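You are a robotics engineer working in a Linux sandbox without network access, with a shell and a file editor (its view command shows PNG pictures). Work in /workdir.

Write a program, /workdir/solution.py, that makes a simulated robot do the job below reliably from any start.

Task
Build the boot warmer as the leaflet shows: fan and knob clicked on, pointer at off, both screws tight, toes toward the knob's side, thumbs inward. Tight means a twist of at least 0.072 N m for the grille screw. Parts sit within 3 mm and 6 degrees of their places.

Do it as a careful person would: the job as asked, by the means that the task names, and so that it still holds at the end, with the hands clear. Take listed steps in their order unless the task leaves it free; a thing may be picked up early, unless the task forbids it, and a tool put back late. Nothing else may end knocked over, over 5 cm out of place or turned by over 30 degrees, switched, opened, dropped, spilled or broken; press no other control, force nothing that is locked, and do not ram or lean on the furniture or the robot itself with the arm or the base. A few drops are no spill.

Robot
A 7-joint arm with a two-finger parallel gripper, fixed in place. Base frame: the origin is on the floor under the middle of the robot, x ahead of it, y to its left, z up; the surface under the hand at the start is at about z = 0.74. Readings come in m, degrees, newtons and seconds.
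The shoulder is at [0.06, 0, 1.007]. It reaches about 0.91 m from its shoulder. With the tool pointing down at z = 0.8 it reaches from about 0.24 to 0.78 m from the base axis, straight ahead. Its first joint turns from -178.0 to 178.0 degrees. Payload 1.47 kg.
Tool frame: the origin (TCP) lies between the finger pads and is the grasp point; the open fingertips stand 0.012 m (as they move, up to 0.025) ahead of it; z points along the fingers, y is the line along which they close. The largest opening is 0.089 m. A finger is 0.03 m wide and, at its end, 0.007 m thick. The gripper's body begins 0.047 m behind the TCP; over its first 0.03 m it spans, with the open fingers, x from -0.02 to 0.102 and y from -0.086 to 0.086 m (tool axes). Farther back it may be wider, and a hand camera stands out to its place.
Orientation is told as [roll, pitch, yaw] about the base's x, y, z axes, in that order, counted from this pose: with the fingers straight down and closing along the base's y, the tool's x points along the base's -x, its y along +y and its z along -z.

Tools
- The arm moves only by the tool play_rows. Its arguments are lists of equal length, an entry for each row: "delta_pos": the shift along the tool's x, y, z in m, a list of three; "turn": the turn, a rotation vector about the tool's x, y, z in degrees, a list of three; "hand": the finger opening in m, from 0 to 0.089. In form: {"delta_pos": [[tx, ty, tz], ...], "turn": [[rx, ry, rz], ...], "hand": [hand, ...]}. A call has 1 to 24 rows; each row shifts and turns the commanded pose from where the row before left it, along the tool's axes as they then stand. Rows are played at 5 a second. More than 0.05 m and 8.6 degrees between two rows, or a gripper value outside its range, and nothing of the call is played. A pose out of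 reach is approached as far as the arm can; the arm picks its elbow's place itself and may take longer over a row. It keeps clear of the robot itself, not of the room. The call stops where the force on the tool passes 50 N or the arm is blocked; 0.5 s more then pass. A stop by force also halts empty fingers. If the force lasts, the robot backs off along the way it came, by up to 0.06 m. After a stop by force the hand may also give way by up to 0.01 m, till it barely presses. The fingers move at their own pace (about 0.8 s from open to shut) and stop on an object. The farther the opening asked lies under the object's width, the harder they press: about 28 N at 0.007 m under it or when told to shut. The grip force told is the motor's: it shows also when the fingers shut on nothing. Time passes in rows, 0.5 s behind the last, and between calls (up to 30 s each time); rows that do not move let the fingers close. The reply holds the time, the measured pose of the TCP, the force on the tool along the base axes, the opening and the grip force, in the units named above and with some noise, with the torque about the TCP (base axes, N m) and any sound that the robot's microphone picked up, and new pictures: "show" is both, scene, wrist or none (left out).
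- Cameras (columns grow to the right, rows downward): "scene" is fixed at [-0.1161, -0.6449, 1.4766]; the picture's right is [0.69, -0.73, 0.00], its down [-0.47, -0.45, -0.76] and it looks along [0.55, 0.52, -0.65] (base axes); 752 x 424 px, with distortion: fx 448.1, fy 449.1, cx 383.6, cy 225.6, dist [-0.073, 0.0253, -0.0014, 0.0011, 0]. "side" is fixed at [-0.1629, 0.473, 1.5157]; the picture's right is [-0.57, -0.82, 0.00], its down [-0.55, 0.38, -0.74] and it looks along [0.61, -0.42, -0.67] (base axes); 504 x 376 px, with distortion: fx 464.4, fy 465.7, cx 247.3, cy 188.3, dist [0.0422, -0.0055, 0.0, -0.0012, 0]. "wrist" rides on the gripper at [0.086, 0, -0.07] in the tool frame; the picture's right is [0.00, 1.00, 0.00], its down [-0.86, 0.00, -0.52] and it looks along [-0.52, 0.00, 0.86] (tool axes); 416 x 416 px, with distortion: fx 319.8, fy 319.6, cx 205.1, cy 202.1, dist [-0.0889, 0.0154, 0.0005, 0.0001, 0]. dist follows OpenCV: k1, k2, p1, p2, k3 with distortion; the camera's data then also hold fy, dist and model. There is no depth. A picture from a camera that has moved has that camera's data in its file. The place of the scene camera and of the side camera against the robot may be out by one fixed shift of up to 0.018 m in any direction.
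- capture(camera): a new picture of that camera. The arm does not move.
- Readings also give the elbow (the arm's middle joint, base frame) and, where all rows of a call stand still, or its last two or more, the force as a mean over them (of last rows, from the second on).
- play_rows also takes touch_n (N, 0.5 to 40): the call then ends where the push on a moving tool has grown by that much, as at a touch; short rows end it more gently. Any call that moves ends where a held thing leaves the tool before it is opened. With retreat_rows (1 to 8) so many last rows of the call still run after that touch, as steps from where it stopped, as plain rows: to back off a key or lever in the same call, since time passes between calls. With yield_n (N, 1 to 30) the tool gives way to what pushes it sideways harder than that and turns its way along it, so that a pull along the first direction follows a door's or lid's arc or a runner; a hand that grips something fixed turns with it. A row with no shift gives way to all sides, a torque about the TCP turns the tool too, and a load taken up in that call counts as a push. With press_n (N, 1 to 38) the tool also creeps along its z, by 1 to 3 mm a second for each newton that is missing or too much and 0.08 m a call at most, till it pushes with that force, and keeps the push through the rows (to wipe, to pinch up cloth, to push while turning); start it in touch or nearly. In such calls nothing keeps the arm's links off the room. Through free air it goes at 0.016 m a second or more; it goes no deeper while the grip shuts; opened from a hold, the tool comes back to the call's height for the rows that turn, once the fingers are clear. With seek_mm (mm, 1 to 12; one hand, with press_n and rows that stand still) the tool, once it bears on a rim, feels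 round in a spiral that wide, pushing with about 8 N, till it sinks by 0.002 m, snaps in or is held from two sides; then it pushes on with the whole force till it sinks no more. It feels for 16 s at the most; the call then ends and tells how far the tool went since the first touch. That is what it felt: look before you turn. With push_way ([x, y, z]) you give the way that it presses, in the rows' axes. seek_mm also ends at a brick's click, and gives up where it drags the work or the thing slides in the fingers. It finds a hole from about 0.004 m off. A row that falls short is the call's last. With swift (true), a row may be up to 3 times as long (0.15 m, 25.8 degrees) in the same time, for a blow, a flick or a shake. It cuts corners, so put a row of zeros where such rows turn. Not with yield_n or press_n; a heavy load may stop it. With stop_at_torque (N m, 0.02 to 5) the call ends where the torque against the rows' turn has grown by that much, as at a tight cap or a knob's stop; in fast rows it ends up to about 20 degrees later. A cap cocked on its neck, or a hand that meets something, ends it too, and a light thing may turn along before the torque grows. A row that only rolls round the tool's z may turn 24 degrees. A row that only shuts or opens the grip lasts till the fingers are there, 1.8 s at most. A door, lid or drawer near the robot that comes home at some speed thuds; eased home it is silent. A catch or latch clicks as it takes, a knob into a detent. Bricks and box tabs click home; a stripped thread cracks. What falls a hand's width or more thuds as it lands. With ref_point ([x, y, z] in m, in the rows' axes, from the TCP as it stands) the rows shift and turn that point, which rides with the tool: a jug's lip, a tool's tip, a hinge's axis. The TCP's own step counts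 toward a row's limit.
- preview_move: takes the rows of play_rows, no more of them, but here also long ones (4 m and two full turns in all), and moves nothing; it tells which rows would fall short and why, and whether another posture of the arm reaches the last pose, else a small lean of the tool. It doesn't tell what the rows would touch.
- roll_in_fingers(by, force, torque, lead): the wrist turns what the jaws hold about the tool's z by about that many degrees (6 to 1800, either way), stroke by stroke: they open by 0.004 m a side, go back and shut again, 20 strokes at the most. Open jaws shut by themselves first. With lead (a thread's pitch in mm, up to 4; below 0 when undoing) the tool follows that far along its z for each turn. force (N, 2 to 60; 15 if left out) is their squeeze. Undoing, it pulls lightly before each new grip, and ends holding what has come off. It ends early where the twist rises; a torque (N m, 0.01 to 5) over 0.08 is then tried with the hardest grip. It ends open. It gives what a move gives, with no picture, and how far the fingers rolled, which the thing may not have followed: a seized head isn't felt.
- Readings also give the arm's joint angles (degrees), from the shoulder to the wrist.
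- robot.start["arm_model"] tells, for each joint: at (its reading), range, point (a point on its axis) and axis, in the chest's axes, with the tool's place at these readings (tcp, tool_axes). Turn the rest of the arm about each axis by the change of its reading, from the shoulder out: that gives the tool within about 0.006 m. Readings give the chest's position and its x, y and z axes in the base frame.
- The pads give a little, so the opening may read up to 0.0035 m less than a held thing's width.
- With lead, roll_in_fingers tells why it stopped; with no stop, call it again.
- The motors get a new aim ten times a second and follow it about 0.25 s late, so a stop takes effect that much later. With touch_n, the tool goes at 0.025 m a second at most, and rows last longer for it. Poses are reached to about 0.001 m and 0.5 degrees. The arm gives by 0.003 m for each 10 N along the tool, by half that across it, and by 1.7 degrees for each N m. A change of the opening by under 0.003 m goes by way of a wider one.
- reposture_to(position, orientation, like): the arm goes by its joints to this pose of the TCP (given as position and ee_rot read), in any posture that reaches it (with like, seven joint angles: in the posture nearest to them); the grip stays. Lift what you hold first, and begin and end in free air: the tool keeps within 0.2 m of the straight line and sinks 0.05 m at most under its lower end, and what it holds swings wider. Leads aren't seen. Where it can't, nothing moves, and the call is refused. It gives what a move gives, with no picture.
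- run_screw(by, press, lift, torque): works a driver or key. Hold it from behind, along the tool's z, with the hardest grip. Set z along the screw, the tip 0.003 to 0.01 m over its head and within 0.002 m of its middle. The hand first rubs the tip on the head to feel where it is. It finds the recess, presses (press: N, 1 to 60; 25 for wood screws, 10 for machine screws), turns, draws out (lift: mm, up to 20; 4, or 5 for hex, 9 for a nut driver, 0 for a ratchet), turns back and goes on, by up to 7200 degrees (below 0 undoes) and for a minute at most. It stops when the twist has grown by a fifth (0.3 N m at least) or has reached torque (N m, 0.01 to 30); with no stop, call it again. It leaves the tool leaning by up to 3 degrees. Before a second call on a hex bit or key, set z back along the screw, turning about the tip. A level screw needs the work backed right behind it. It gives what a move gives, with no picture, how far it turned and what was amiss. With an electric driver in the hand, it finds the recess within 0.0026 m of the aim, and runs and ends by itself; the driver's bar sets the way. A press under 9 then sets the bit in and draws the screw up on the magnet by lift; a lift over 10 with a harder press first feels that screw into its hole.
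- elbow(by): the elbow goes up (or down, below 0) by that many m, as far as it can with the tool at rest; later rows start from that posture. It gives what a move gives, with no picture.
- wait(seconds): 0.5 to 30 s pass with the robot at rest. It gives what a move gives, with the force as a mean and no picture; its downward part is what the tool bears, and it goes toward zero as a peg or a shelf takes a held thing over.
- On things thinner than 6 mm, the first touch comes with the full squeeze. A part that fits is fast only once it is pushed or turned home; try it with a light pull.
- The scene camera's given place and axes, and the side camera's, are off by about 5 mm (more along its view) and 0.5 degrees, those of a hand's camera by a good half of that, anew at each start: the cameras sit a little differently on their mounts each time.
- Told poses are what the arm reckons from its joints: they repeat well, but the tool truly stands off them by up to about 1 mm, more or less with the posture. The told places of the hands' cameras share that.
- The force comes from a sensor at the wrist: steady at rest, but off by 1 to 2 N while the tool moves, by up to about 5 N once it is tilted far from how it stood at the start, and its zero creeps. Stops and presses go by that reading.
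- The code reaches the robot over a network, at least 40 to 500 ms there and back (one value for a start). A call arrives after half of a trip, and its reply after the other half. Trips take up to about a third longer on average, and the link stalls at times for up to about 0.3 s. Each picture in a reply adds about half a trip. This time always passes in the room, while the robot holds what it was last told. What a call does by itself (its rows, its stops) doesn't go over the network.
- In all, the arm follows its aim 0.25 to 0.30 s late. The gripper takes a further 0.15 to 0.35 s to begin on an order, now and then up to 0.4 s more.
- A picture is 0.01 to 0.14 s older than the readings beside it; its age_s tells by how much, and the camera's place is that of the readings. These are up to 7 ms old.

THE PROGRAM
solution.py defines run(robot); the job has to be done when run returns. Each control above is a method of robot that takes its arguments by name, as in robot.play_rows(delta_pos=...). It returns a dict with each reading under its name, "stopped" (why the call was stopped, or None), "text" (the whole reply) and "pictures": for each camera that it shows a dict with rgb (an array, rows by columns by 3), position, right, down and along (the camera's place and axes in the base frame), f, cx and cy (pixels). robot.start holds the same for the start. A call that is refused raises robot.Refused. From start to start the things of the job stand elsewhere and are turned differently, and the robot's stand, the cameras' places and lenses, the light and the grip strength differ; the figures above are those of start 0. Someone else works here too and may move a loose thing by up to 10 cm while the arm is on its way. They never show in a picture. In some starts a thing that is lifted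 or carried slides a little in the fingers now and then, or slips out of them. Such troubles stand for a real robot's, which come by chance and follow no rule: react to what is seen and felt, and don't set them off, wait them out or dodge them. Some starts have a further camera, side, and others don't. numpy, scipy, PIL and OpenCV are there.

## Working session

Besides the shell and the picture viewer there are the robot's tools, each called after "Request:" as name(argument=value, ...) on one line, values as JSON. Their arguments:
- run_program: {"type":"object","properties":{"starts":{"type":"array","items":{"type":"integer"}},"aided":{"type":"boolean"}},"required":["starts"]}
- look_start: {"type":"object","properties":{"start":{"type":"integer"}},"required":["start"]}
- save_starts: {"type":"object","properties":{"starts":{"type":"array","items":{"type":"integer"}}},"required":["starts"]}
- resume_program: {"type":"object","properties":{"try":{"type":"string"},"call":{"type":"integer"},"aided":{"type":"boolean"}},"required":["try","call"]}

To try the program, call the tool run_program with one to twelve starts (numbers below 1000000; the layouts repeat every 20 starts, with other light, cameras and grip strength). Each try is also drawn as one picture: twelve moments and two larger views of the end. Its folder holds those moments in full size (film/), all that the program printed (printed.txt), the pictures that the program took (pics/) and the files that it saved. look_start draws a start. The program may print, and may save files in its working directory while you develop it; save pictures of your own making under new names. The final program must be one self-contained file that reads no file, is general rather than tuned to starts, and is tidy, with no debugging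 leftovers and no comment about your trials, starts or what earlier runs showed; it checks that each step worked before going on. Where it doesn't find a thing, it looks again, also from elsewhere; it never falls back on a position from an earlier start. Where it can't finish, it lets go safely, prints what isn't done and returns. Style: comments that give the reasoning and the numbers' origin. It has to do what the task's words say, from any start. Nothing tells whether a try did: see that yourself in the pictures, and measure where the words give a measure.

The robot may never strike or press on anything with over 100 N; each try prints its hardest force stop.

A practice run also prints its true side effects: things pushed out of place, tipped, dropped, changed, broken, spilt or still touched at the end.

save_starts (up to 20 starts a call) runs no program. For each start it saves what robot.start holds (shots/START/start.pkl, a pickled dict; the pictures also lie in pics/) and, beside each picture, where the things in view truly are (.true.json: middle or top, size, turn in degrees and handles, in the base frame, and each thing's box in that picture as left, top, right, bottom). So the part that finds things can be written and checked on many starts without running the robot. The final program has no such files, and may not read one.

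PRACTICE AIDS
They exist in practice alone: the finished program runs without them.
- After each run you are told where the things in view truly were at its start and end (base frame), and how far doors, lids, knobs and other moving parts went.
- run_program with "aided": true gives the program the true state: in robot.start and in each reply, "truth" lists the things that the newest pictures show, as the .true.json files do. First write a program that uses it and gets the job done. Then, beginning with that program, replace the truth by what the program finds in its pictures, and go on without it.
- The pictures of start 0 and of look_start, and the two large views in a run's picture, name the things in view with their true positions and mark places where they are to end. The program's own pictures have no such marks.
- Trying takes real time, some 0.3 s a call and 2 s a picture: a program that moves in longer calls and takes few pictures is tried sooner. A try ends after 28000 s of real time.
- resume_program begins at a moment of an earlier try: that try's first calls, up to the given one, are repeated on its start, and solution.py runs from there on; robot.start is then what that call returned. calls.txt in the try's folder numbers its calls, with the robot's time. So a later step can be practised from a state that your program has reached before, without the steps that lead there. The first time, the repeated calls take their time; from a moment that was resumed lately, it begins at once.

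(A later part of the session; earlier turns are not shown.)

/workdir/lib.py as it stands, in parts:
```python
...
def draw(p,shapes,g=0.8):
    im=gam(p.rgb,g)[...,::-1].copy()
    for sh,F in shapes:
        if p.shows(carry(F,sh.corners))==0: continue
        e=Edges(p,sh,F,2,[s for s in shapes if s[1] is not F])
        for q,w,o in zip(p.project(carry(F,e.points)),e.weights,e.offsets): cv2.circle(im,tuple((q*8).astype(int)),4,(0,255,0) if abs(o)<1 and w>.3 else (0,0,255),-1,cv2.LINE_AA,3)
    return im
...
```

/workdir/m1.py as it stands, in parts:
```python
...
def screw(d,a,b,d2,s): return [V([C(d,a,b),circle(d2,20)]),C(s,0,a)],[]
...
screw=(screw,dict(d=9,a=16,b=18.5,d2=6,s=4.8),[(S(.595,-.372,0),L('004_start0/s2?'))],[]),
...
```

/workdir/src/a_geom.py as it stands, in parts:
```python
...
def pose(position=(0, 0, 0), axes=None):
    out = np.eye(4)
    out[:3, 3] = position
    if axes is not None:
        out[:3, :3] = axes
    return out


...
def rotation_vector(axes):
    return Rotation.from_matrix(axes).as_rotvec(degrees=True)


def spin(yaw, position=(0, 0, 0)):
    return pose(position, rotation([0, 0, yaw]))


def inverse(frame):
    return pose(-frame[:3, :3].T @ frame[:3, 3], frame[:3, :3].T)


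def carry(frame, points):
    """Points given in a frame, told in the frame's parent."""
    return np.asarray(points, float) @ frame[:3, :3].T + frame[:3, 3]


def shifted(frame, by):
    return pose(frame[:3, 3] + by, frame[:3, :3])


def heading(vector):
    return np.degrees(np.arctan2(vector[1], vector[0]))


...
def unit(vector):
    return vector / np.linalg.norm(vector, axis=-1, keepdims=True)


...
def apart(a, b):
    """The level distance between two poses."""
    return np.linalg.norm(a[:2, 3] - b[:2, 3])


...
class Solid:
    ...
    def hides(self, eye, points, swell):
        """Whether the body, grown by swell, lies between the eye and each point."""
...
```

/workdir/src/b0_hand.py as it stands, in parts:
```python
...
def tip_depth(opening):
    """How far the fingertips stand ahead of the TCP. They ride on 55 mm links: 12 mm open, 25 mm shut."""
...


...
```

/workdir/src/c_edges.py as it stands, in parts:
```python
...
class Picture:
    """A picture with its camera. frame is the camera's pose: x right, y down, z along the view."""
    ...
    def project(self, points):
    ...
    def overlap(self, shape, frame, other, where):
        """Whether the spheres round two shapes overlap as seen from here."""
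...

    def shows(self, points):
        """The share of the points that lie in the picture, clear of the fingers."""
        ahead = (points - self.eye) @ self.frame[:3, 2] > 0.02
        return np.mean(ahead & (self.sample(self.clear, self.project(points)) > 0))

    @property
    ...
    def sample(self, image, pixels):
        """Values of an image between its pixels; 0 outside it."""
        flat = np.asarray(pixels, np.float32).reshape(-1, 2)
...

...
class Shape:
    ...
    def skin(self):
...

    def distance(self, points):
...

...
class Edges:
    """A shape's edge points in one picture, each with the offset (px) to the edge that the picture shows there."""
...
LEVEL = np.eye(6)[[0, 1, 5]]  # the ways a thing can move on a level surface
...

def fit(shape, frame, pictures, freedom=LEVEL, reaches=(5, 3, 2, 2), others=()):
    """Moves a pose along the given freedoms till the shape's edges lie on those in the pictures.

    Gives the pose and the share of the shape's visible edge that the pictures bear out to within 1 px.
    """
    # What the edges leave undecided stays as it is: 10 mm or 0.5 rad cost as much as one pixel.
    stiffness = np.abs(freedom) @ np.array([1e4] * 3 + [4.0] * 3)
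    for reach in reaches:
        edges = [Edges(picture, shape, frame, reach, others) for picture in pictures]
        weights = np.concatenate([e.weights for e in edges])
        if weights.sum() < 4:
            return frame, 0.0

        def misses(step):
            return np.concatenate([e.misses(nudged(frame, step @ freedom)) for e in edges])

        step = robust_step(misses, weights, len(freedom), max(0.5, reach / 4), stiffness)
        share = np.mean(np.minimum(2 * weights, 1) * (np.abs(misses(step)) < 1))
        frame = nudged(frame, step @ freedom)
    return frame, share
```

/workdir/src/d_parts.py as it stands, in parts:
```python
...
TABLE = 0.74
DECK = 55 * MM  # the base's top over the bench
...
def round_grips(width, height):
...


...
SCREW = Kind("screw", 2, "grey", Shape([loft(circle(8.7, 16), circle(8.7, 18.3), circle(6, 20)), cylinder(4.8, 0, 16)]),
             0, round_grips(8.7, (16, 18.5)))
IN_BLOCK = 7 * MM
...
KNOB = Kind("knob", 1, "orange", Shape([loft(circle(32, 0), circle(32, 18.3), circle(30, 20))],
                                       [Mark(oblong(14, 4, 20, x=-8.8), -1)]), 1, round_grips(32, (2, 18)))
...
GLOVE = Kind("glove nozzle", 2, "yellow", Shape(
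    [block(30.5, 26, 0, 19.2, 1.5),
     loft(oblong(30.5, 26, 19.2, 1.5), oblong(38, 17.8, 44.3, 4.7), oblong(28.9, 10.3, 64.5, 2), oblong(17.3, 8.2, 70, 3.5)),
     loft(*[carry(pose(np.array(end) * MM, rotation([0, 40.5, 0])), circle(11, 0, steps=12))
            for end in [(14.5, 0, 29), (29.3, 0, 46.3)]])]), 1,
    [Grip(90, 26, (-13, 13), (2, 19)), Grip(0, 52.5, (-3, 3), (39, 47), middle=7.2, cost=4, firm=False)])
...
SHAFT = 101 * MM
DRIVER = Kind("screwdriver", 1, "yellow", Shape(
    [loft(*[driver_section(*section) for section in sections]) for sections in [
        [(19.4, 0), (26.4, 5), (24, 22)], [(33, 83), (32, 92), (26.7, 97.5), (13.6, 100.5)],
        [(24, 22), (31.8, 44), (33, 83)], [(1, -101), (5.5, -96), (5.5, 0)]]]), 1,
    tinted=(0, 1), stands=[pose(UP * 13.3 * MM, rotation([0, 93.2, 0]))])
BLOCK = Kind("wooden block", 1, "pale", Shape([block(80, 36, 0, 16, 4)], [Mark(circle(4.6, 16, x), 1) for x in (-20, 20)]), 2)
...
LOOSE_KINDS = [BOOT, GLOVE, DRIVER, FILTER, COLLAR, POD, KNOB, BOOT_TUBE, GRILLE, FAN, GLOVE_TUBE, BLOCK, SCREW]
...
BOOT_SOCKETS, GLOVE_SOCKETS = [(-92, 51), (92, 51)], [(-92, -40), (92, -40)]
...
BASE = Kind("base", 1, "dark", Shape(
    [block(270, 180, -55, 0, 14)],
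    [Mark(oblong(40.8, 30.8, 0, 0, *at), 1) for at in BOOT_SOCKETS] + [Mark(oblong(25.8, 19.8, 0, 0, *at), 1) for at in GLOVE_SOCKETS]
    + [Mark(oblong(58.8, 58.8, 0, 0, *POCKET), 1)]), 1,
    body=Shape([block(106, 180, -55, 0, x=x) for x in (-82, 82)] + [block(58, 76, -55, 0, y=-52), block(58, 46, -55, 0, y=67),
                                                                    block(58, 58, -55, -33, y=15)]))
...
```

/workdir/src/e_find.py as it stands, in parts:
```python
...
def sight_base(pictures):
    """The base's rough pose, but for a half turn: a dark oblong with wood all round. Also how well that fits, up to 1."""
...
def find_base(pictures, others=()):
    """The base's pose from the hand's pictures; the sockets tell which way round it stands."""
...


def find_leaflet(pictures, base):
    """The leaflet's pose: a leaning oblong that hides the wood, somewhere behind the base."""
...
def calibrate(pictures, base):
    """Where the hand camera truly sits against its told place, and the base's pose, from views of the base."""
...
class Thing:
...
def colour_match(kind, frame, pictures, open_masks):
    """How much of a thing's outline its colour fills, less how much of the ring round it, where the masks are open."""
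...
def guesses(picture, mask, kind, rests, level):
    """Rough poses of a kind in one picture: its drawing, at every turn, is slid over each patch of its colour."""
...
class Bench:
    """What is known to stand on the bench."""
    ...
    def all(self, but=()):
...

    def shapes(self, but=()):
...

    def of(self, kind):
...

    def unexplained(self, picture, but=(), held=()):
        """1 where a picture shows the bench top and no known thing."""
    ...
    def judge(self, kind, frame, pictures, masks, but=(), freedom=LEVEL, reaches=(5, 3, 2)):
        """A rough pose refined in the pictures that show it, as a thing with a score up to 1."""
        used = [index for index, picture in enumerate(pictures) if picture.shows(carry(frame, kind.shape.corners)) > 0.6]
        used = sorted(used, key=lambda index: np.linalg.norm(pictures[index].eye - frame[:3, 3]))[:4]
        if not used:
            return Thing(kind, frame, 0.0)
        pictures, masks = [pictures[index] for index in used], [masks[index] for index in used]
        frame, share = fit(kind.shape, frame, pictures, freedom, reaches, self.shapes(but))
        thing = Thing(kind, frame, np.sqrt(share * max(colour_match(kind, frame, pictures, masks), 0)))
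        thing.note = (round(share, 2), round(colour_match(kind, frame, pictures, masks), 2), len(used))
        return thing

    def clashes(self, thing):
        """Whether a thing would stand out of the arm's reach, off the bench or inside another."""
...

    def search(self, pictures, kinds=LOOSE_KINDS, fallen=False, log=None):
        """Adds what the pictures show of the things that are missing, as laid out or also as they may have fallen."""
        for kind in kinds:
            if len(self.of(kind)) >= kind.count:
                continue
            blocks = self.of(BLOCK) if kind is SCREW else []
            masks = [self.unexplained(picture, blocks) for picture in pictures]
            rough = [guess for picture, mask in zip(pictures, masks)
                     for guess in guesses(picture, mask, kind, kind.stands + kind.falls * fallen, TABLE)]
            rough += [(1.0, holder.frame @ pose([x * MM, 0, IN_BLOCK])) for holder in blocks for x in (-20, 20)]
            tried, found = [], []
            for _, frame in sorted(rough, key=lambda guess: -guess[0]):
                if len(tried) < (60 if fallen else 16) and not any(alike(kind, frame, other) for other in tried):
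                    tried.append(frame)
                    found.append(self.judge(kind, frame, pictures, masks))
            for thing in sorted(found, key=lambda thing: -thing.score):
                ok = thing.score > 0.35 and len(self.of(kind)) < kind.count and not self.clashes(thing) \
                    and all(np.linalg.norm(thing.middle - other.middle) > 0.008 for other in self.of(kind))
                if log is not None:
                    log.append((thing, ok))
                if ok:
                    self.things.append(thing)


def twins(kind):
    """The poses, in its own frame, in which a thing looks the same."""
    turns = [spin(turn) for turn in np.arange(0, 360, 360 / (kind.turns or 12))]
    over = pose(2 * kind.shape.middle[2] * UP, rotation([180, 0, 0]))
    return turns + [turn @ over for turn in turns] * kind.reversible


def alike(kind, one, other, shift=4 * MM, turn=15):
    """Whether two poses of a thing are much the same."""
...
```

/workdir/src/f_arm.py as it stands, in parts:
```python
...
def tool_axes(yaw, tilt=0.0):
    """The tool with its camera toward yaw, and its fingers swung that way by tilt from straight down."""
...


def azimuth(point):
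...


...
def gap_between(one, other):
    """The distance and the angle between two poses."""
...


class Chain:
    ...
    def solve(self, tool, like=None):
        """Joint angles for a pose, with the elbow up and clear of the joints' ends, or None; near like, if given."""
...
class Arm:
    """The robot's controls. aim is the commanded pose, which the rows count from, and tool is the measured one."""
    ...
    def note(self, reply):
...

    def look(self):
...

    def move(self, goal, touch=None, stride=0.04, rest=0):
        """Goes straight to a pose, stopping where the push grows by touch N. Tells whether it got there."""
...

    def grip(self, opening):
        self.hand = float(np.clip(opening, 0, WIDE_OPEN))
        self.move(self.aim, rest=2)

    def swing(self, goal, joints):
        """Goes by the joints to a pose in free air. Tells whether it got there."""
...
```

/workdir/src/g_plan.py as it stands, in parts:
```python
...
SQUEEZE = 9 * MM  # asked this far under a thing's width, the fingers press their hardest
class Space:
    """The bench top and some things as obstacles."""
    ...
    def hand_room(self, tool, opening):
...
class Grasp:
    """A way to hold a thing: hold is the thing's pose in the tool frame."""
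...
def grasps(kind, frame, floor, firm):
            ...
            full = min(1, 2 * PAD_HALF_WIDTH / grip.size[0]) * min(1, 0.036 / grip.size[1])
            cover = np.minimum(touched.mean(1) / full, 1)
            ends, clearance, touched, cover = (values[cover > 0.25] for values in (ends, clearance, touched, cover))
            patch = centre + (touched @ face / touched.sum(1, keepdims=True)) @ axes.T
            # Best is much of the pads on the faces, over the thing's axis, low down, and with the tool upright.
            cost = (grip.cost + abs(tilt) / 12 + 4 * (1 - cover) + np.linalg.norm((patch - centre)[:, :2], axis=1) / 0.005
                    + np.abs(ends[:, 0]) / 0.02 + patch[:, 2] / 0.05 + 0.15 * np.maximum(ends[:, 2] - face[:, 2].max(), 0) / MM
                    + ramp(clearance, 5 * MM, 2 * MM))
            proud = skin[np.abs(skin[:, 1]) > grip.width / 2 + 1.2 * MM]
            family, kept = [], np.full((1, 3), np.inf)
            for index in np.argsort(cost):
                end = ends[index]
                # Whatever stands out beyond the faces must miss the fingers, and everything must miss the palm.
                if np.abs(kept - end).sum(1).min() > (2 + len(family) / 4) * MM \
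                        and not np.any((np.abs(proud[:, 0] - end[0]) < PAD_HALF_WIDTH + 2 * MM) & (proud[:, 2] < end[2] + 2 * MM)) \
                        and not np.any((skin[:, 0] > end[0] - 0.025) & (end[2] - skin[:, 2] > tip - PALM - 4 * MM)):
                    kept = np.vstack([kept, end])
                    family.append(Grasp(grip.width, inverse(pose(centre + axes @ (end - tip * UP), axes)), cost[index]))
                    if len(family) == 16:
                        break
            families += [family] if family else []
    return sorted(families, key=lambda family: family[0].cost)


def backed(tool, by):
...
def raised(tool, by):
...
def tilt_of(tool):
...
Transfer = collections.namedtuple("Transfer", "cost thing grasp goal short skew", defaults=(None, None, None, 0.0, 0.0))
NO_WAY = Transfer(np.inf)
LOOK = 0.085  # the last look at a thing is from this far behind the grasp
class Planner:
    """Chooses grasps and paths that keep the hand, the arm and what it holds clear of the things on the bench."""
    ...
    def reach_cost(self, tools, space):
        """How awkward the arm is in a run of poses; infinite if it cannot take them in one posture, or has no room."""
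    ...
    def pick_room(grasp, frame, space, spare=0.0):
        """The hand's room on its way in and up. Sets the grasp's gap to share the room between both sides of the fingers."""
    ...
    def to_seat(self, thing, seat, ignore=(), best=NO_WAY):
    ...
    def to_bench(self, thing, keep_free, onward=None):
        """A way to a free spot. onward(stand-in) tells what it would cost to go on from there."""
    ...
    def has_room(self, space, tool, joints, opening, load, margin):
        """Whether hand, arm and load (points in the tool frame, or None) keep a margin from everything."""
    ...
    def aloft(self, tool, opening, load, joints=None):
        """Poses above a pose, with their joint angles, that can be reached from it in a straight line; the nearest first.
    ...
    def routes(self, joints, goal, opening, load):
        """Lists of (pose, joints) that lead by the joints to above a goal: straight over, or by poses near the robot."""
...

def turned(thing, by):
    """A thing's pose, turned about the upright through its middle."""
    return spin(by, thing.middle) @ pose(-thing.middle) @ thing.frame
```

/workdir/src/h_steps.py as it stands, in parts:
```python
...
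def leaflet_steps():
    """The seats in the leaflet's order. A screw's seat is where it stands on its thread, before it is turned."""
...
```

```bash
cd /workdir && head -5 runs/025_start0/calls.txt | cut -c1-200; grep -h "run \|stopped" runs/018_start0/log.txt runs/019_start0/log.txt runs/020_start0/log.txt | cut -c1-600 | head -12; grep -h "d_fin\|d_free\|d_ran\|d_up\|d_near" runs/018_start0/log.txt runs/022_start0/log.txt; grep -h "knob\|pod" runs/025_start0/log.txt | cut -c1-420; grep -h "filter shut" runs/*/log.txt | cut -c1-200
```

```text
1 1.4 s play_rows
2 6.1 s reposture_to
3 7.7 s play_rows
4 9.4 s play_rows
5 10.6 s play_rows
run t 242.9 p [0.484, -0.0509, 0.9861] [0.7, 0.5, 32.5] F [-0.2, -0.2, -1.1] T [0.03, -0.03, 0.01] op 0.0315 28.1 | ['turned: 92.0']
{'stopped': None, 'clock': 294.3, 'position': [0.4826, -0.0497, 0.9844], 'ee_rot': [0.2, 1.0, 48.5], 'force': [-0.7, 0.0, -0.8], 'torque': [0.0, -0.1, 0.01], 'opening': 0.0315, 'gripper_force': 28.2, 'joint angles': [-13.7, -8.5, 6.9, 123.1, 0.4, 66.1, 124.4], 'elbow': [0.0701, 0.0038, 1.3038], 'chest position': [0.0001, 0.0001, 1.0069], 'chest axes': [[1.0, 0.0, 0.0], [0.0, 1.0, 0.0], [0.0, 0.0, 1.0]], 'turned': 970.0}
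{'stopped': None, 'clock': 348.6, 'position': [0.4827, -0.0508, 0.9824], 'ee_rot': [0.4, 1.1, 64.4], 'force': [-0.1, -0.1, -0.7], 'torque': [0.01, -0.03, 0.02], 'opening': 0.0315, 'gripper_force': 27.8, 'joint angles': [-10.4, -8.3, 3.8, 123.2, -0.4, 65.8, 109.2], 'elbow': [0.0701, 0.002, 1.3039], 'chest position': [0.0001, 0.0001, 1.0069], 'chest axes': [[1.0, 0.0, 0.0], [0.0, 1.0, 0.0], [0.0, 0.0, 1.0]], 'turned': 970.0}
stopped: the twist has grown
{'stopped': 'the twist has grown', 'clock': 388.0, 'position': [0.4839, -0.0509, 0.9763], 'ee_rot': [0.1, 1.5, 122.8], 'force': [-0.4, 0.4, 0.8], 'torque': [-0.05, -0.08, 0.02], 'opening': 0.0315, 'gripper_force': 27.7, 'joint angles': [-6.2, -9.0, 0.0, 125.3, -1.4, 62.9, 51.6], 'elbow': [0.0663, -0.001, 1.3051], 'chest position': [0.0001, 0.0001, 1.0069], 'chest axes': [[1.0, 0.0, 0.0], [0.0, 1.0, 0.0], [0.0, 0.0, 1.0]], 'turned': 662.0}
stopped: the twist has grown
{'stopped': 'the twist has grown', 'clock': 400.7, 'position': [0.4861, -0.051, 0.9764], 'ee_rot': [-0.1, 1.7, -72.1], 'force': [-0.3, 0.1, 0.8], 'torque': [-0.03, -0.05, 0.02], 'opening': 0.0315, 'gripper_force': 27.8, 'joint angles': [5.9, -7.5, -12.8, 123.2, -0.2, 64.9, -114.6], 'elbow': [0.0739, -0.0099, 1.304], 'chest position': [0.0001, 0.0001, 1.0069], 'chest axes': [[1.0, 0.0, 0.0], [0.0, 1.0, 0.0], [0.0, 0.0, 1.0]], 'turned': 3.0}
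0.05 t 389.1 p [0.4834, -0.0503, 0.9765] [0.2, 1.8, 132.2] F [-0.5, 0.4, 1.0] T [-0.04, -0.06, 0.02] op 0.0315 28.2 | ['turned: 662.0', 'stopped: the twist has grown']
0.05 t 401.5 p [0.486, -0.0503, 0.9763] [0.0, 1.7, -60.2] F [-1.1, 0.7, 1.2] T [-0.07, -0.12, 0.02] op 0.0315 27.8 | ['turned: 0.0', 'stopped: the twist has grown']
0.07 t 409.5 p [0.4869, -0.05, 0.9761] [-0.4, 1.5, -70.9] F [-0.8, -0.1, 0.6] T [0.04, -0.1, 0.02] op 0.0315 27.7 | ['turned: 0.0', 'stopped: the twist has grown']
0.09 t 417.3 p [0.4864, -0.0499, 0.9761] [-0.2, 1.3, -79.7] F [-0.5, -0.2, 1.1] T [0.0, -0.06, 0.01] op 0.0315 27.6 | ['turned: 0.0', 'stopped: the twist has grown']
0.12 t 425.1 p [0.4857, -0.0499, 0.9763] [0.0, 1.2, -89.4] F [-0.6, 0.1, 0.7] T [-0.04, -0.07, 0.02] op 0.0315 28.1 | ['turned: 4.0', 'stopped: the twist has grown']
    d_up 0.49 alpha 88.0 G [ 1.1 -0.5 16.2] tip [152.    1.2  21.4]
    d_fin 0.47 alpha 0.0 G [ 1.4 -0.5 21.7] tip [  1.4  -2.  172.7]
    d_free 0.46 alpha -0.1 G [ 1.4 -0.4 21.7] tip [  1.2  -0.9 172.7]
    d_near 0.57 alpha 0.0 G [ 1.2 -0.5 21.7] tip [  1.3  -2.  172.7]
    d_ran 0.47 alpha 0.9 G [ 1.5 -0.3 17.6] tip [  3.8  -1.  168.6]
    d_up 0.48 alpha 88.4 G [ 1.  -0.3 16.8] tip [151.9   0.9  21. ]
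    d_fin 0.41 alpha -0.4 G [ 1.7 -0.5 21.6] tip [  0.7  -0.5 172.6]
    d_free 0.51 alpha -0.2 G [ 1.7 -0.3 21.6] tip [  1.1   0.2 172.6]
    d_near 0.66 alpha 0.2 G [ 1.5 -0.4 21.7] tip [  2.1  -0.3 172.7]
knob shut t 422.9 p [0.3429, -0.5157, 0.7706] [-0.1, 0.0, -170.0] F [-0.6, 0.0, 0.2] T [0.0, -0.1, 0.02] op 0.032 26.8 | ['mean force: [-0.49, 0.21, 0.0]']
knob touch t 434.8 p [0.4481, -0.051, 0.8259] [0.0, 0.0, 90.0] F [2.1, 1.4, -2.9] T [-0.1, -0.23, 0.07] op 0.032 27.5 | ['heard: snap', "stopped in row 9: the force on the tool changed by as much as was asked; the commanded pose now lies on the row's line, as far along as the tool got"]
knob push t 435.6 p [0.4481, -0.051, 0.8259] [0.0, 0.0, 90.0] F [0.9, 2.5, 2.4] T [-0.02, -0.12, 0.04] op 0.032 27.2 | []
knob push t 436.7 p [0.4484, -0.0511, 0.8252] [0.1, 0.0, 89.9] F [0.9, 0.9, -0.3] T [-0.09, -0.14, 0.03] op 0.032 27.5 | ["stopped in row 1: the force on the tool changed by as much as was asked; the commanded pose now lies on the row's line, as far along as the tool got"]
pod shut t 451.3 p [0.3971, 0.4226, 0.7865] [0.0, 0.2, -148.4] F [0.2, 0.1, -0.1] T [-0.01, 0.02, 0.02] op 0.006 27.2 | ['mean force: [0.02, 0.08, -0.18]']
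pod touch t 460.1 p [0.565, 0.0408, 0.8402] [0.1, 0.0, 179.8] F [-0.4, 0.0, 0.0] T [0.01, -0.01, 0.02] op 0.006 27.4 | ["stopped in row 5: the force on the tool changed by as much as was asked; the commanded pose now lies on the row's line, as far along as the tool got"]
pod push t 461.4 p [0.5645, 0.0407, 0.8391] [0.1, 0.0, 179.8] F [-1.0, 0.3, 0.3] T [-0.02, -0.06, 0.02] op 0.006 27.3 | ["stopped in row 1: the force on the tool changed by as much as was asked; the commanded pose now lies on the row's line, as far along as the tool got"]
    TRUTH scent pod [0.564, 0.041, 0.782] 91.0 0 [-31.   5.]
filter shut t 46.9 p [0.3371, -0.3798, 0.7703] [0.2, 0.0, 76.2] F [-0.3, -0.3, -0.1] T [0.05, -0.05, 0.0] op 0.058 13.5 | ['mean force: [-0.4, -0.2, 0.23]']
```

```bash
cd /workdir && python3 - <<'E'
def sub(f,a,b):
    s=open(f).read(); assert a in s,(f,a); open(f,'w').write(s.replace(a,b))
# links check in grasps
sub('src/g_plan.py','''            proud = skin[np.abs(skin[:, 1]) > grip.width / 2 + 1.2 * MM]
            family, kept = [], np.full((1, 3), np.inf)
            for index in np.argsort(cost):
                end = ends[index]
                # Whatever stands out beyond the faces must miss the fingers, and everything must miss the palm.
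                if np.abs(kept - end).sum(1).min() > (2 + len(family) / 4) * MM \\
                        and not np.any((np.abs(proud[:, 0] - end[0]) < PAD_HALF_WIDTH + 2 * MM) & (proud[:, 2] < end[2] + 2 * MM)) \\
                        and not np.any((skin[:, 0] > end[0] - 0.025) & (end[2] - skin[:, 2] > tip - PALM - 4 * MM)):
''','''            # The thing must miss the palm. Between the fingers it has less room behind the pads, where the links
            # lean inward to 13 mm from the middle.
            proud, inward = np.abs(skin[:, 1]) > grip.width / 2 + 1.2 * MM, np.abs(skin[:, 1]) > 12 * MM
            deepest = np.where(proud, -2 * MM, np.where(inward, PAD_LENGTH + 8 * MM, tip - PALM - 4 * MM))
            family, kept = [], np.full((1, 3), np.inf)
            for index in np.argsort(cost):
                end = ends[index]
                between = np.abs(skin[:, 0] - end[0]) < np.where(proud, PAD_HALF_WIDTH + 2 * MM, 0.025)
                if np.abs(kept - end).sum(1).min() > (2 + len(family) / 4) * MM and not np.any(between & (end[2] - skin[:, 2] > deepest)):
''')
sub('src/d_parts.py',"round_grips(8.7, (16, 18.5)))","round_grips(8.7, (14.5, 18.5)))")
sub('src/c_edges.py','''    def shows(self, points):
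        """The share of the points that lie in the picture, clear of the fingers."""
        ahead = (points - self.eye) @ self.frame[:3, 2] > 0.02
        return np.mean(ahead & (self.sample(self.clear, self.project(points)) > 0))
''','''    def shows(self, points):
        """Which points lie in the picture, clear of the fingers."""
        return ((points - self.eye) @ self.frame[:3, 2] > 0.02) & (self.sample(self.clear, self.project(points)) > 0)
''')
sub('src/e_find.py','''if picture.shows(carry(frame, kind.shape.corners)) > 0.6]''','''if picture.shows(carry(frame, kind.shape.skin)).mean() > 0.5]''')
sub('lib.py','''p.shows(carry(F,sh.corners))==0''','''not p.shows(carry(F,sh.corners)).any()''')
sub('src/e_find.py','''        thing = Thing(kind, frame, np.sqrt(share * max(colour_match(kind, frame, pictures, masks), 0)))
        thing.note = (round(share, 2), round(colour_match(kind, frame, pictures, masks), 2), len(used))
        return thing
''','''        return Thing(kind, frame, np.sqrt(share * max(colour_match(kind, frame, pictures, masks), 0)))

    def in_view(self, thing, picture):
        """The share of a thing that a picture can show, and a mask of the pixels that tell about it."""
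        points = carry(thing.frame, thing.kind.shape.skin[::3])
        seen, harmless = picture.shows(points), [thing]
        for other in self.all(but=[thing]):
            hidden, back = np.zeros(len(points), bool), inverse(other.frame)
            if picture.overlap(thing.kind.shape, thing.frame, other.kind.shape, other.frame):
                for solid in other.kind.shape.solids:
                    hidden |= solid.hides(carry(back, picture.eye), carry(back, points), -MM)
            seen &= ~hidden
            if other.kind is BLOCK or (hidden.mean() < 0.1 and other.kind.colour != thing.kind.colour):
                harmless.append(other)
        return seen.mean(), self.unexplained(picture, harmless)

    def review(self, picture, target=None):
        """Brings the loose things that a close picture shows up to date, and forgets those that have gone.

        Gives the forgotten ones. The target must be borne out, or it is forgotten too.
        """
        gone = []
        for thing in [thing for thing in self.things if not thing.fitted]:
            if thing is not target and np.linalg.norm(thing.middle - picture.eye) > 0.36:
                continue
            share, mask = self.in_view(thing, picture)
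            if share < 0.75 and thing is not target:
                continue
            # A part that looks nearly the same from behind is also tried the other way round.
            starts = [turned(thing, turn) for turn in ((0, 180) if thing is target and thing.kind in (GLOVE, KNOB) else (0,))]
            again = max((self.judge(thing.kind, start, [picture], [mask], [thing], reaches=(8, 5, 3, 2)) for start in starts),
                        key=lambda found: found.score)
            if again.score > 0.4:
                thing.frame, thing.score = again.frame, again.score
            elif thing is target or again.score < 0.15:
                gone.append(thing)
        self.things = [thing for thing in self.things if thing not in gone]
        return gone

    def move_base(self, frame):
        for thing in self.things:
            if thing.fitted:
                thing.frame = frame @ inverse(self.base.frame) @ thing.frame
        self.base.frame = frame

    def missing(self):
        return [kind for kind in LOOSE_KINDS if len(self.of(kind)) < kind.count]
''')
s=open('src/e_find.py').read()
a=s.index('    def search(self'); b=s.index('def twins(kind)')
s=s[:a]+'''    def search(self, pictures, kinds, fallen=False):
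        """Adds what the pictures show of missing things, as laid out or also as they may have fallen, on bench or base."""
        for kind in kinds:
            blocks, found = self.of(BLOCK) if kind is SCREW else [], []
            for level, under in [(TABLE, blocks)] + [(TABLE + DECK, [self.base])] * fallen:
                masks = [self.unexplained(picture, under) for picture in pictures]
                rough = [guess for picture, mask in zip(pictures, masks)
                         for guess in guesses(picture, mask, kind, kind.stands + kind.falls * fallen, level)]
                if level == TABLE:
                    rough += [(1.0, holder.frame @ pose([x * MM, 0, IN_BLOCK])) for holder in blocks for x in (-20, 20)]
                else:
                    rough = [(score, frame) for score, frame in rough
                             if BASE.shape.distance(carry(inverse(self.base.frame) @ frame, kind.shape.middle) * [1, 1, 0] - MM * UP) < 0]
                tried = []
                for _, frame in sorted(rough, key=lambda guess: -guess[0]):
                    if len(tried) < (50 if fallen else 16) and not any(alike(kind, frame, other) for other in tried):
                        tried.append(frame)
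                        found.append(self.judge(kind, frame, pictures, masks))
            for thing in sorted(found, key=lambda thing: -thing.score):
                if thing.score > 0.4 and len(self.of(kind)) < kind.count and not self.clashes(thing) \\
                        and all(np.linalg.norm(thing.middle - other.middle) > 0.008 for other in self.of(kind)):
                    self.things.append(thing)


def turned(thing, by):
    """A thing's pose, turned about the upright through its middle."""
    return spin(by, thing.middle) @ pose(-thing.middle) @ thing.frame


'''+s[b:]
open('src/e_find.py','w').write(s)
s=open('src/g_plan.py').read(); s=s[:s.index('\n\ndef turned(thing')]; open('src/g_plan.py','w').write(s)
sub('src/f_arm.py','''    def grip(self, opening):''','''    def settle(self):
        """Takes the pose where the tool stands as its aim, so that it presses no more."""
        self.move(self.tool)

    def grip(self, opening):''')
E
cat > src/i_handling.py <<'E'
# ---------------------------------------------------------------- looking, carrying, taking and setting down

class Setback(Exception):
    """A step did not go as it should, and may be tried again."""


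def view_of(point, yaw, distance, tilt=0.0):
    """The tool pose from which the hand camera, standing toward yaw, has a point in the middle of its picture."""
    axes = tool_axes(yaw, tilt)
    return pose(point - axes @ (CAMERA + distance * CAMERA_VIEW), axes)


def overview(facing, widths=(50, 50)):
    """Two fans of views over the bench: straight down on its near half, slanted on its far half.

    The hand stays over 1.02 m, which is above everything on the bench, and short of the wall.
    """
    near, far = (np.linspace(-width, width, 1 + round(2 * width / step)) for width, step in zip(widths, (25, 20)))
    views = []
    for turns, radius, height, tilt in [(near[::-1], 0.44, 1.13, 31), (far, 0.56, 1.15, 51)]:
        for turn in facing + turns:
            axes = tool_axes(turn, tilt)
            views.append(pose([*(SHOULDER + radius * spin(turn)[:3, 0])[:2], height] - axes @ CAMERA, axes))
    return views


class Handling:
    """What the robot does with any thing on the bench. held is the thing in the hand, and hold its pose in the tool frame."""

    def __init__(self, robot):
        self.robot, self.arm = robot, Arm(robot)
        self.bench = self.planner = None
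        self.held = self.hold = self.taken = None
        self.held_opening = 0.0
        self.homes = {}  # where the things stood that are not parts, and must stand again

    # -- looking

    def views(self, poses):
        """Pictures from those of some poses in free air that the arm can take."""
        pictures = []
        for tool in poses:
            joints = self.arm.chain.solve(tool)
            if joints is not None and self.arm.swing(tool, joints):
                pictures.append(self.arm.look())
        return pictures

    def rise_to_survey(self):
        """Lifts the empty hand above the leaflet, which is 0.26 m tall, and opens it."""
        if self.planner:
            self.rise()
            facing = azimuth(self.arm.tool[:3, 3])
            self.travel(pose(SHOULDER + 0.42 * spin(facing)[:3, 0] + 0.05 * UP, tool_axes(facing)))
        else:
            self.arm.move(raised(self.arm.aim, max(0, 1.05 - self.arm.aim[2, 3])))
        self.arm.grip(WIDE_OPEN)

    def survey(self):
        """Finds the base, the hand camera's true place, the leaflet and the loose things."""
        self.rise_to_survey()
        rough, match = sight_base([Picture(self.robot.start["pictures"]["scene"])])
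        if match < 0.6:
            rough, match = sight_base(self.views(overview(10, (100, 100))))
        facing = azimuth(rough[:3, 3])
        wide = self.views(overview(facing))
        base, _ = find_base(wide)
        # Seen with the tool turned four ways, an error of the camera's place cannot pass for one of the base's.
        close = self.views([view_of(base[:3, 3], facing + turn, 0.31) for turn in (0, -90, -150, 90)])
        base, share = find_base(close) if len(close) > 2 else (base, 0)
        if share < 0.1:
            raise Setback("the base was not found")
        self.arm.mount, base = calibrate(close, base)
        for picture in wide:
            picture.frame = picture.told @ self.arm.mount
        self.bench = Bench(base, find_leaflet(wide, base)[0], wide + close)
        self.planner = Planner(self.arm.chain, self.bench)
        self.bench.search(wide + close, LOOSE_KINDS)
        if self.bench.missing():
            self.look_everywhere(self.bench.missing(), 0)

    def look_everywhere(self, kinds, attempt):
        """Looks over the whole bench again, wider and each time from other places."""
        self.rise_to_survey()
        pictures = self.views(overview(azimuth(self.bench.base.frame[:3, 3]) + (10, -8, 3)[attempt % 3], (62, 70)))
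        for fallen in (False, True):
            self.bench.search(pictures, [kind for kind in self.bench.missing() if kind in kinds], fallen)

    def look_around(self, point, kinds):
        """Looks for missing things near a point, from one side after another."""
        pictures, facing = [], azimuth(point)
        self.rise()
        self.arm.grip(WIDE_OPEN)
        space = Space(self.bench.all())
        for turn in (0, 100, -100):
            views = [view_of([*point[:2], TABLE], facing + turn * share, distance, tilt) for distance in (0.34, 0.42)
                     for share, tilt in [(1, 15), (1, 0), (0.6, 31), (0.3, 45), (0.1, 60)]]
            view = next((view for view in views if self.planner.reach_cost([view], space) < np.inf
                         and self.planner.has_room(space, view, None, WIDE_OPEN, None, 0.02)), None)
            if view is not None:
                self.travel(view)
                self.go(view)
                pictures.append(self.arm.look())
                kinds = kinds + [thing.kind for thing in self.bench.review(pictures[-1])]
            for fallen in (False, True) if len(pictures) > 1 else ():
                self.bench.search(pictures, [kind for kind in self.bench.missing() if kind in kinds], fallen)
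            if not set(kinds) & set(self.bench.missing()):
                break

    def review(self, target=None):
        """Takes a picture and checks the bench against it. What has been moved is looked for at once."""
        gone = self.bench.review(self.arm.look(), target)
        for thing in gone:
            if thing.kind in self.bench.missing():
                self.look_around(thing.middle, [other.kind for other in gone])
        if gone:
            raise Setback(f"the {gone[0].kind.name} was not where it had been")

    # -- moving

    def load(self):
        return None if self.held is None else carry(self.hold, self.held.kind.shape.skin)

    def check_grip(self):
        """The fingers are asked to shut well under the thing's width, so they close in when it is lost."""
        if self.held and self.arm.opening < self.held_opening - max(2.5 * MM, 0.15 * min(self.held_opening, 0.035)):
            raise Setback(f"the {self.held.kind.name} slipped out of the fingers")

    def go(self, tool, touch=None, stride=0.04):
        """A straight move that has to arrive."""
        arrived = self.arm.move(tool, touch, stride, rest=1)
        self.check_grip()
        if not arrived:
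            raise Setback(f"a move fell short ({self.arm.reply['stopped']})")

    def rise(self):
        """Takes the hand straight up from among the parts."""
        above = next(self.planner.aloft(self.arm.aim, self.arm.opening, self.load(), self.arm.joints), None)
        goal = above[0] if above else raised(self.arm.aim, max(0.03, TABLE + 0.22 - self.arm.aim[2, 3]))
        if gap_between(self.arm.aim, goal)[0] > 2 * MM:
            self.arm.move(goal)
            self.check_grip()

    def travel(self, goal):
        """Goes up and over to a pose from which the way to a goal is straight and free."""
        self.rise()
        for _ in range(3):
            for stops in itertools.islice(self.planner.routes(self.arm.joints, goal, self.arm.opening, self.load()), 4):
                before = self.arm.tool
                arrived = all(self.arm.swing(*stop) for stop in stops)
                self.check_grip()
                if arrived:
                    return
                if gap_between(before, self.arm.tool)[0] > MM:
                    break
        raise Setback("no free way was found")

    # -- taking and setting down

    def take(self, way):
        """Looks at a thing from afar and from close by, takes it and lifts it off the bench."""
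        thing, grasp = way.thing, way.grasp

        def tool():
            return grasp.tool(turned(thing, way.skew))

        self.rise()
        self.arm.grip(grasp.opening)
        self.travel(backed(tool(), LOOK))
        for close in (False, True):
            planned = thing.frame
            if close:
                self.go(backed(tool(), LOOK))
            self.review(thing if close or self.bench.in_view(thing, self.arm.peek())[0] > 0.75 else None)
            space = Space(self.bench.all(but=[thing, *self.holders(thing)]))
            if gap_between(planned, thing.frame)[1] > 20 or space.hand_room(tool(), grasp.opening) < 0.3 * MM:
                raise Setback(f"the {thing.kind.name} needs another grasp")
        self.go(backed(tool(), 0.04))
        self.go(tool(), touch=4)
        self.arm.grip(grasp.width - SQUEEZE)
        if not -4.5 * MM < self.arm.opening - grasp.width < 2.5 * MM + 0.6 * MM * abs(way.skew):
            self.arm.grip(grasp.opening)
            raise Setback(f"the fingers did not close on the {thing.kind.name} as they should")
        # The pads centre the thing between them and turn it square; along them it stays where it stood.
        off = carry(inverse(self.arm.tool), tool()[:3, 3]) * [1, 0, 1]
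        self.held, self.hold, self.held_opening, self.taken = thing, shifted(grasp.hold, off), self.arm.opening, tool()
        self.bench.things.remove(thing)
        self.go(raised(tool(), 0.03), stride=0.015)

    def holders(self, thing):
        return []

    def check_hold(self, picture):
        """Follows a thing that has slid or turned between the pads. Gives how well its edges fit.

        One picture tells depth and lean poorly, so the freer fit is believed only where it is clearly better.
        """
        tool, shape, nothing = picture.tool, self.held.kind.shape, np.zeros(3)
        x, y, z = tool[:3, :3].T
        frame, others = tool @ self.hold, self.bench.shapes()
        best = (frame, borne_out(shape, frame, [picture], others))
        for freedom in ([[*unit(UP - y * y[2]), *nothing]], [[*x, *nothing], [*z, *nothing], [*nothing, *y]]):
            fits = [fit(shape, frame, [picture], np.array(freedom), reaches, others) for reaches in [(4, 3, 2), (20, 14, 8, 5, 3, 2)]]
            found = max(fits, key=lambda found: found[1])
            if found[1] > 1.15 * best[1] + 0.05:
                best = found
        self.hold = inverse(tool) @ best[0]
        return best[1]

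    def let_go(self, gap):
        """Opens the hand where it is; the thing is taken to stay where it was held."""
        thing = self.held
        thing.frame = self.arm.tool @ self.hold
        self.held = None
        self.bench.things.append(thing)
        self.arm.settle()
        self.arm.grip(self.held_opening + 2 * gap)
        return thing

    def set_down(self, goal):
        """Brings the held thing to a pose on the bench, by touch, and leaves it there."""
        self.travel(raised(goal @ inverse(self.hold), 0.02))
        self.check_hold(self.arm.look())
        self.go(raised(goal @ inverse(self.hold), 0.02))
        self.arm.move(raised(self.arm.aim, -0.026), touch=2, stride=3 * MM)
        self.check_grip()
        thing = self.let_go(4 * MM)
        thing.frame = goal
        self.rise()

    def shift(self, thing, onward=None):
        """Takes a thing to a free spot in easy reach."""
        way = self.planner.to_bench(thing, [Thing(kind, frame) for kind, frame in self.homes.items()], onward)
        if not way.grasp:
            raise Setback(f"no way was found to take the {thing.kind.name}")
        self.take(way)
        self.set_down(way.goal)

    def clear_way(self, works, near):
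        """Moves a loose part aside without which a step could be planned. Tells whether there was one."""
        loose = [thing for thing in self.bench.things if not thing.fitted and thing.kind not in (BLOCK, DRIVER)]
        blockers = [thing for thing in loose if 0.005 < min(apart(thing.frame, frame) for frame in near) < 0.25]
        if not blockers or not works(blockers):
            return False
        for thing in sorted(blockers, key=lambda thing: -min(apart(thing.frame, frame) for frame in near)):
            if works(rest := [other for other in blockers if other is not thing]):
                blockers = rest
        for thing in blockers:
            self.shift(thing)
        return bool(blockers)

    def recover(self):
        """After a setback: puts back what is still held, or looks for what has fallen."""
        if self.held:
            try:
                self.check_grip()
                self.go(raised(self.arm.aim, 0.02))
                self.set_down(self.held.frame)
            except Setback:
                if self.held:
                    thing, where = self.held, carry(self.arm.tool @ self.hold, self.held.kind.shape.middle)
                    self.check_lost()
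                    self.look_around(where, [thing.kind])
        self.rise()

    def check_lost(self):
        try:
            self.check_grip()
        except Setback:
            self.held = None
            return
        self.arm.move(raised(self.arm.aim, TABLE - self.arm.aim[2, 3]), touch=2)
        self.bench.things.remove(self.let_go(4 * MM))
E
cat > src/j_job.py <<'E'
# ---------------------------------------------------------------- the job

# Where a part meets the rim instead of going in, it is tried beside that. The mates' chamfers catch it
# within 1.4 mm. Offsets are along the pads and across them in mm, and about the upright in degrees.
RETRIES = [(0, 0, 0), (1.8, 0, 0), (-1.8, 0, 0), (0, 1.8, 0), (0, -1.8, 0), (0, 0, 4), (0, 0, -4), (3.6, 0, 0), (-3.6, 0, 0),
           (1.8, 1.8, 0), (-1.8, -1.8, 0), (1.8, -1.8, 0), (-1.8, 1.8, 0)]
HANDLE, GRIP_BEHIND = 33 * MM, 50 * MM  # the driver's width where it is held, and how far behind its neck that is
HEAD = 20 * MM  # a screw's top over its foot
TIGHT_SEAT = -12 * MM  # its foot when the head bears on the grille
TWIST = 0.2  # N m: nearly three times the 0.072 asked for, as the wrist's reading is good to about 0.03


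def levered(tip, yaw, tilt, slope, pivot):
    """The tool pose for a driver whose tip is at a point and which points toward yaw and down by slope,
    when its handle turns between the pads about pivot (in the tool frame)."""
    axes, slope = tool_axes(yaw, tilt), np.radians(slope)
    along = spin(yaw)[:3, 0] * np.cos(slope) - UP * np.sin(slope)
    return pose(tip - (SHAFT + GRIP_BEHIND) * along - axes @ pivot, axes)


class Job(Handling):

    def __init__(self, robot):
        super().__init__(robot)
        self.seats = leaflet_steps()
        self.loose_screws = [seat for seat in self.seats if seat.kind is SCREW]

    def attempt(self, step, *arguments):
        """Does a step, again after each setback, eight times at the most."""
        for attempt in range(8):
            try:
                if attempt:
                    self.recover()
                return step(attempt, *arguments)
            except Setback as setback:
                print(f"setback: {setback}")
        raise Setback("too many setbacks")

    def build(self):
        self.survey()
        for seat in self.seats:
            if seat.kind is KNOB:
                self.attempt(self.tighten_screws)
            self.attempt(self.fit_part, seat)
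            print(f"fitted: {seat.kind.name}")

    def loose(self, kind, attempt):
        """The loose things of a kind; if none is known, they are looked for."""
        if all(thing.fitted for thing in self.bench.of(kind)):
            self.look_everywhere([kind], attempt)
        found = [thing for thing in self.bench.of(kind) if not thing.fitted]
        if not found:
            raise Setback(f"no {kind.name} was found")
        return found

    def check_base(self, picture, reaches):
        """Finds the base afresh, since it stands loose and the arm's errors change with its posture."""
        others = self.bench.shapes(but=[self.bench.base])
        if self.held:
            others.append((self.held.kind.shape, picture.tool @ self.hold))
        frame, share = fit(BASE.shape, self.bench.base.frame, [picture], LEVEL, reaches, others)
        if share > 0.25:
            self.bench.move_base(frame)
        return share

    # -- parts

    def plan(self, seat, things, ignore=()):
        best = NO_WAY
        for thing in things:
            best = self.planner.to_seat(thing, seat, ignore, best)
        return best

    def fit_part(self, attempt, seat):
        things = self.loose(seat.kind, attempt)
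        way = self.plan(seat, things)
        if not way.grasp:
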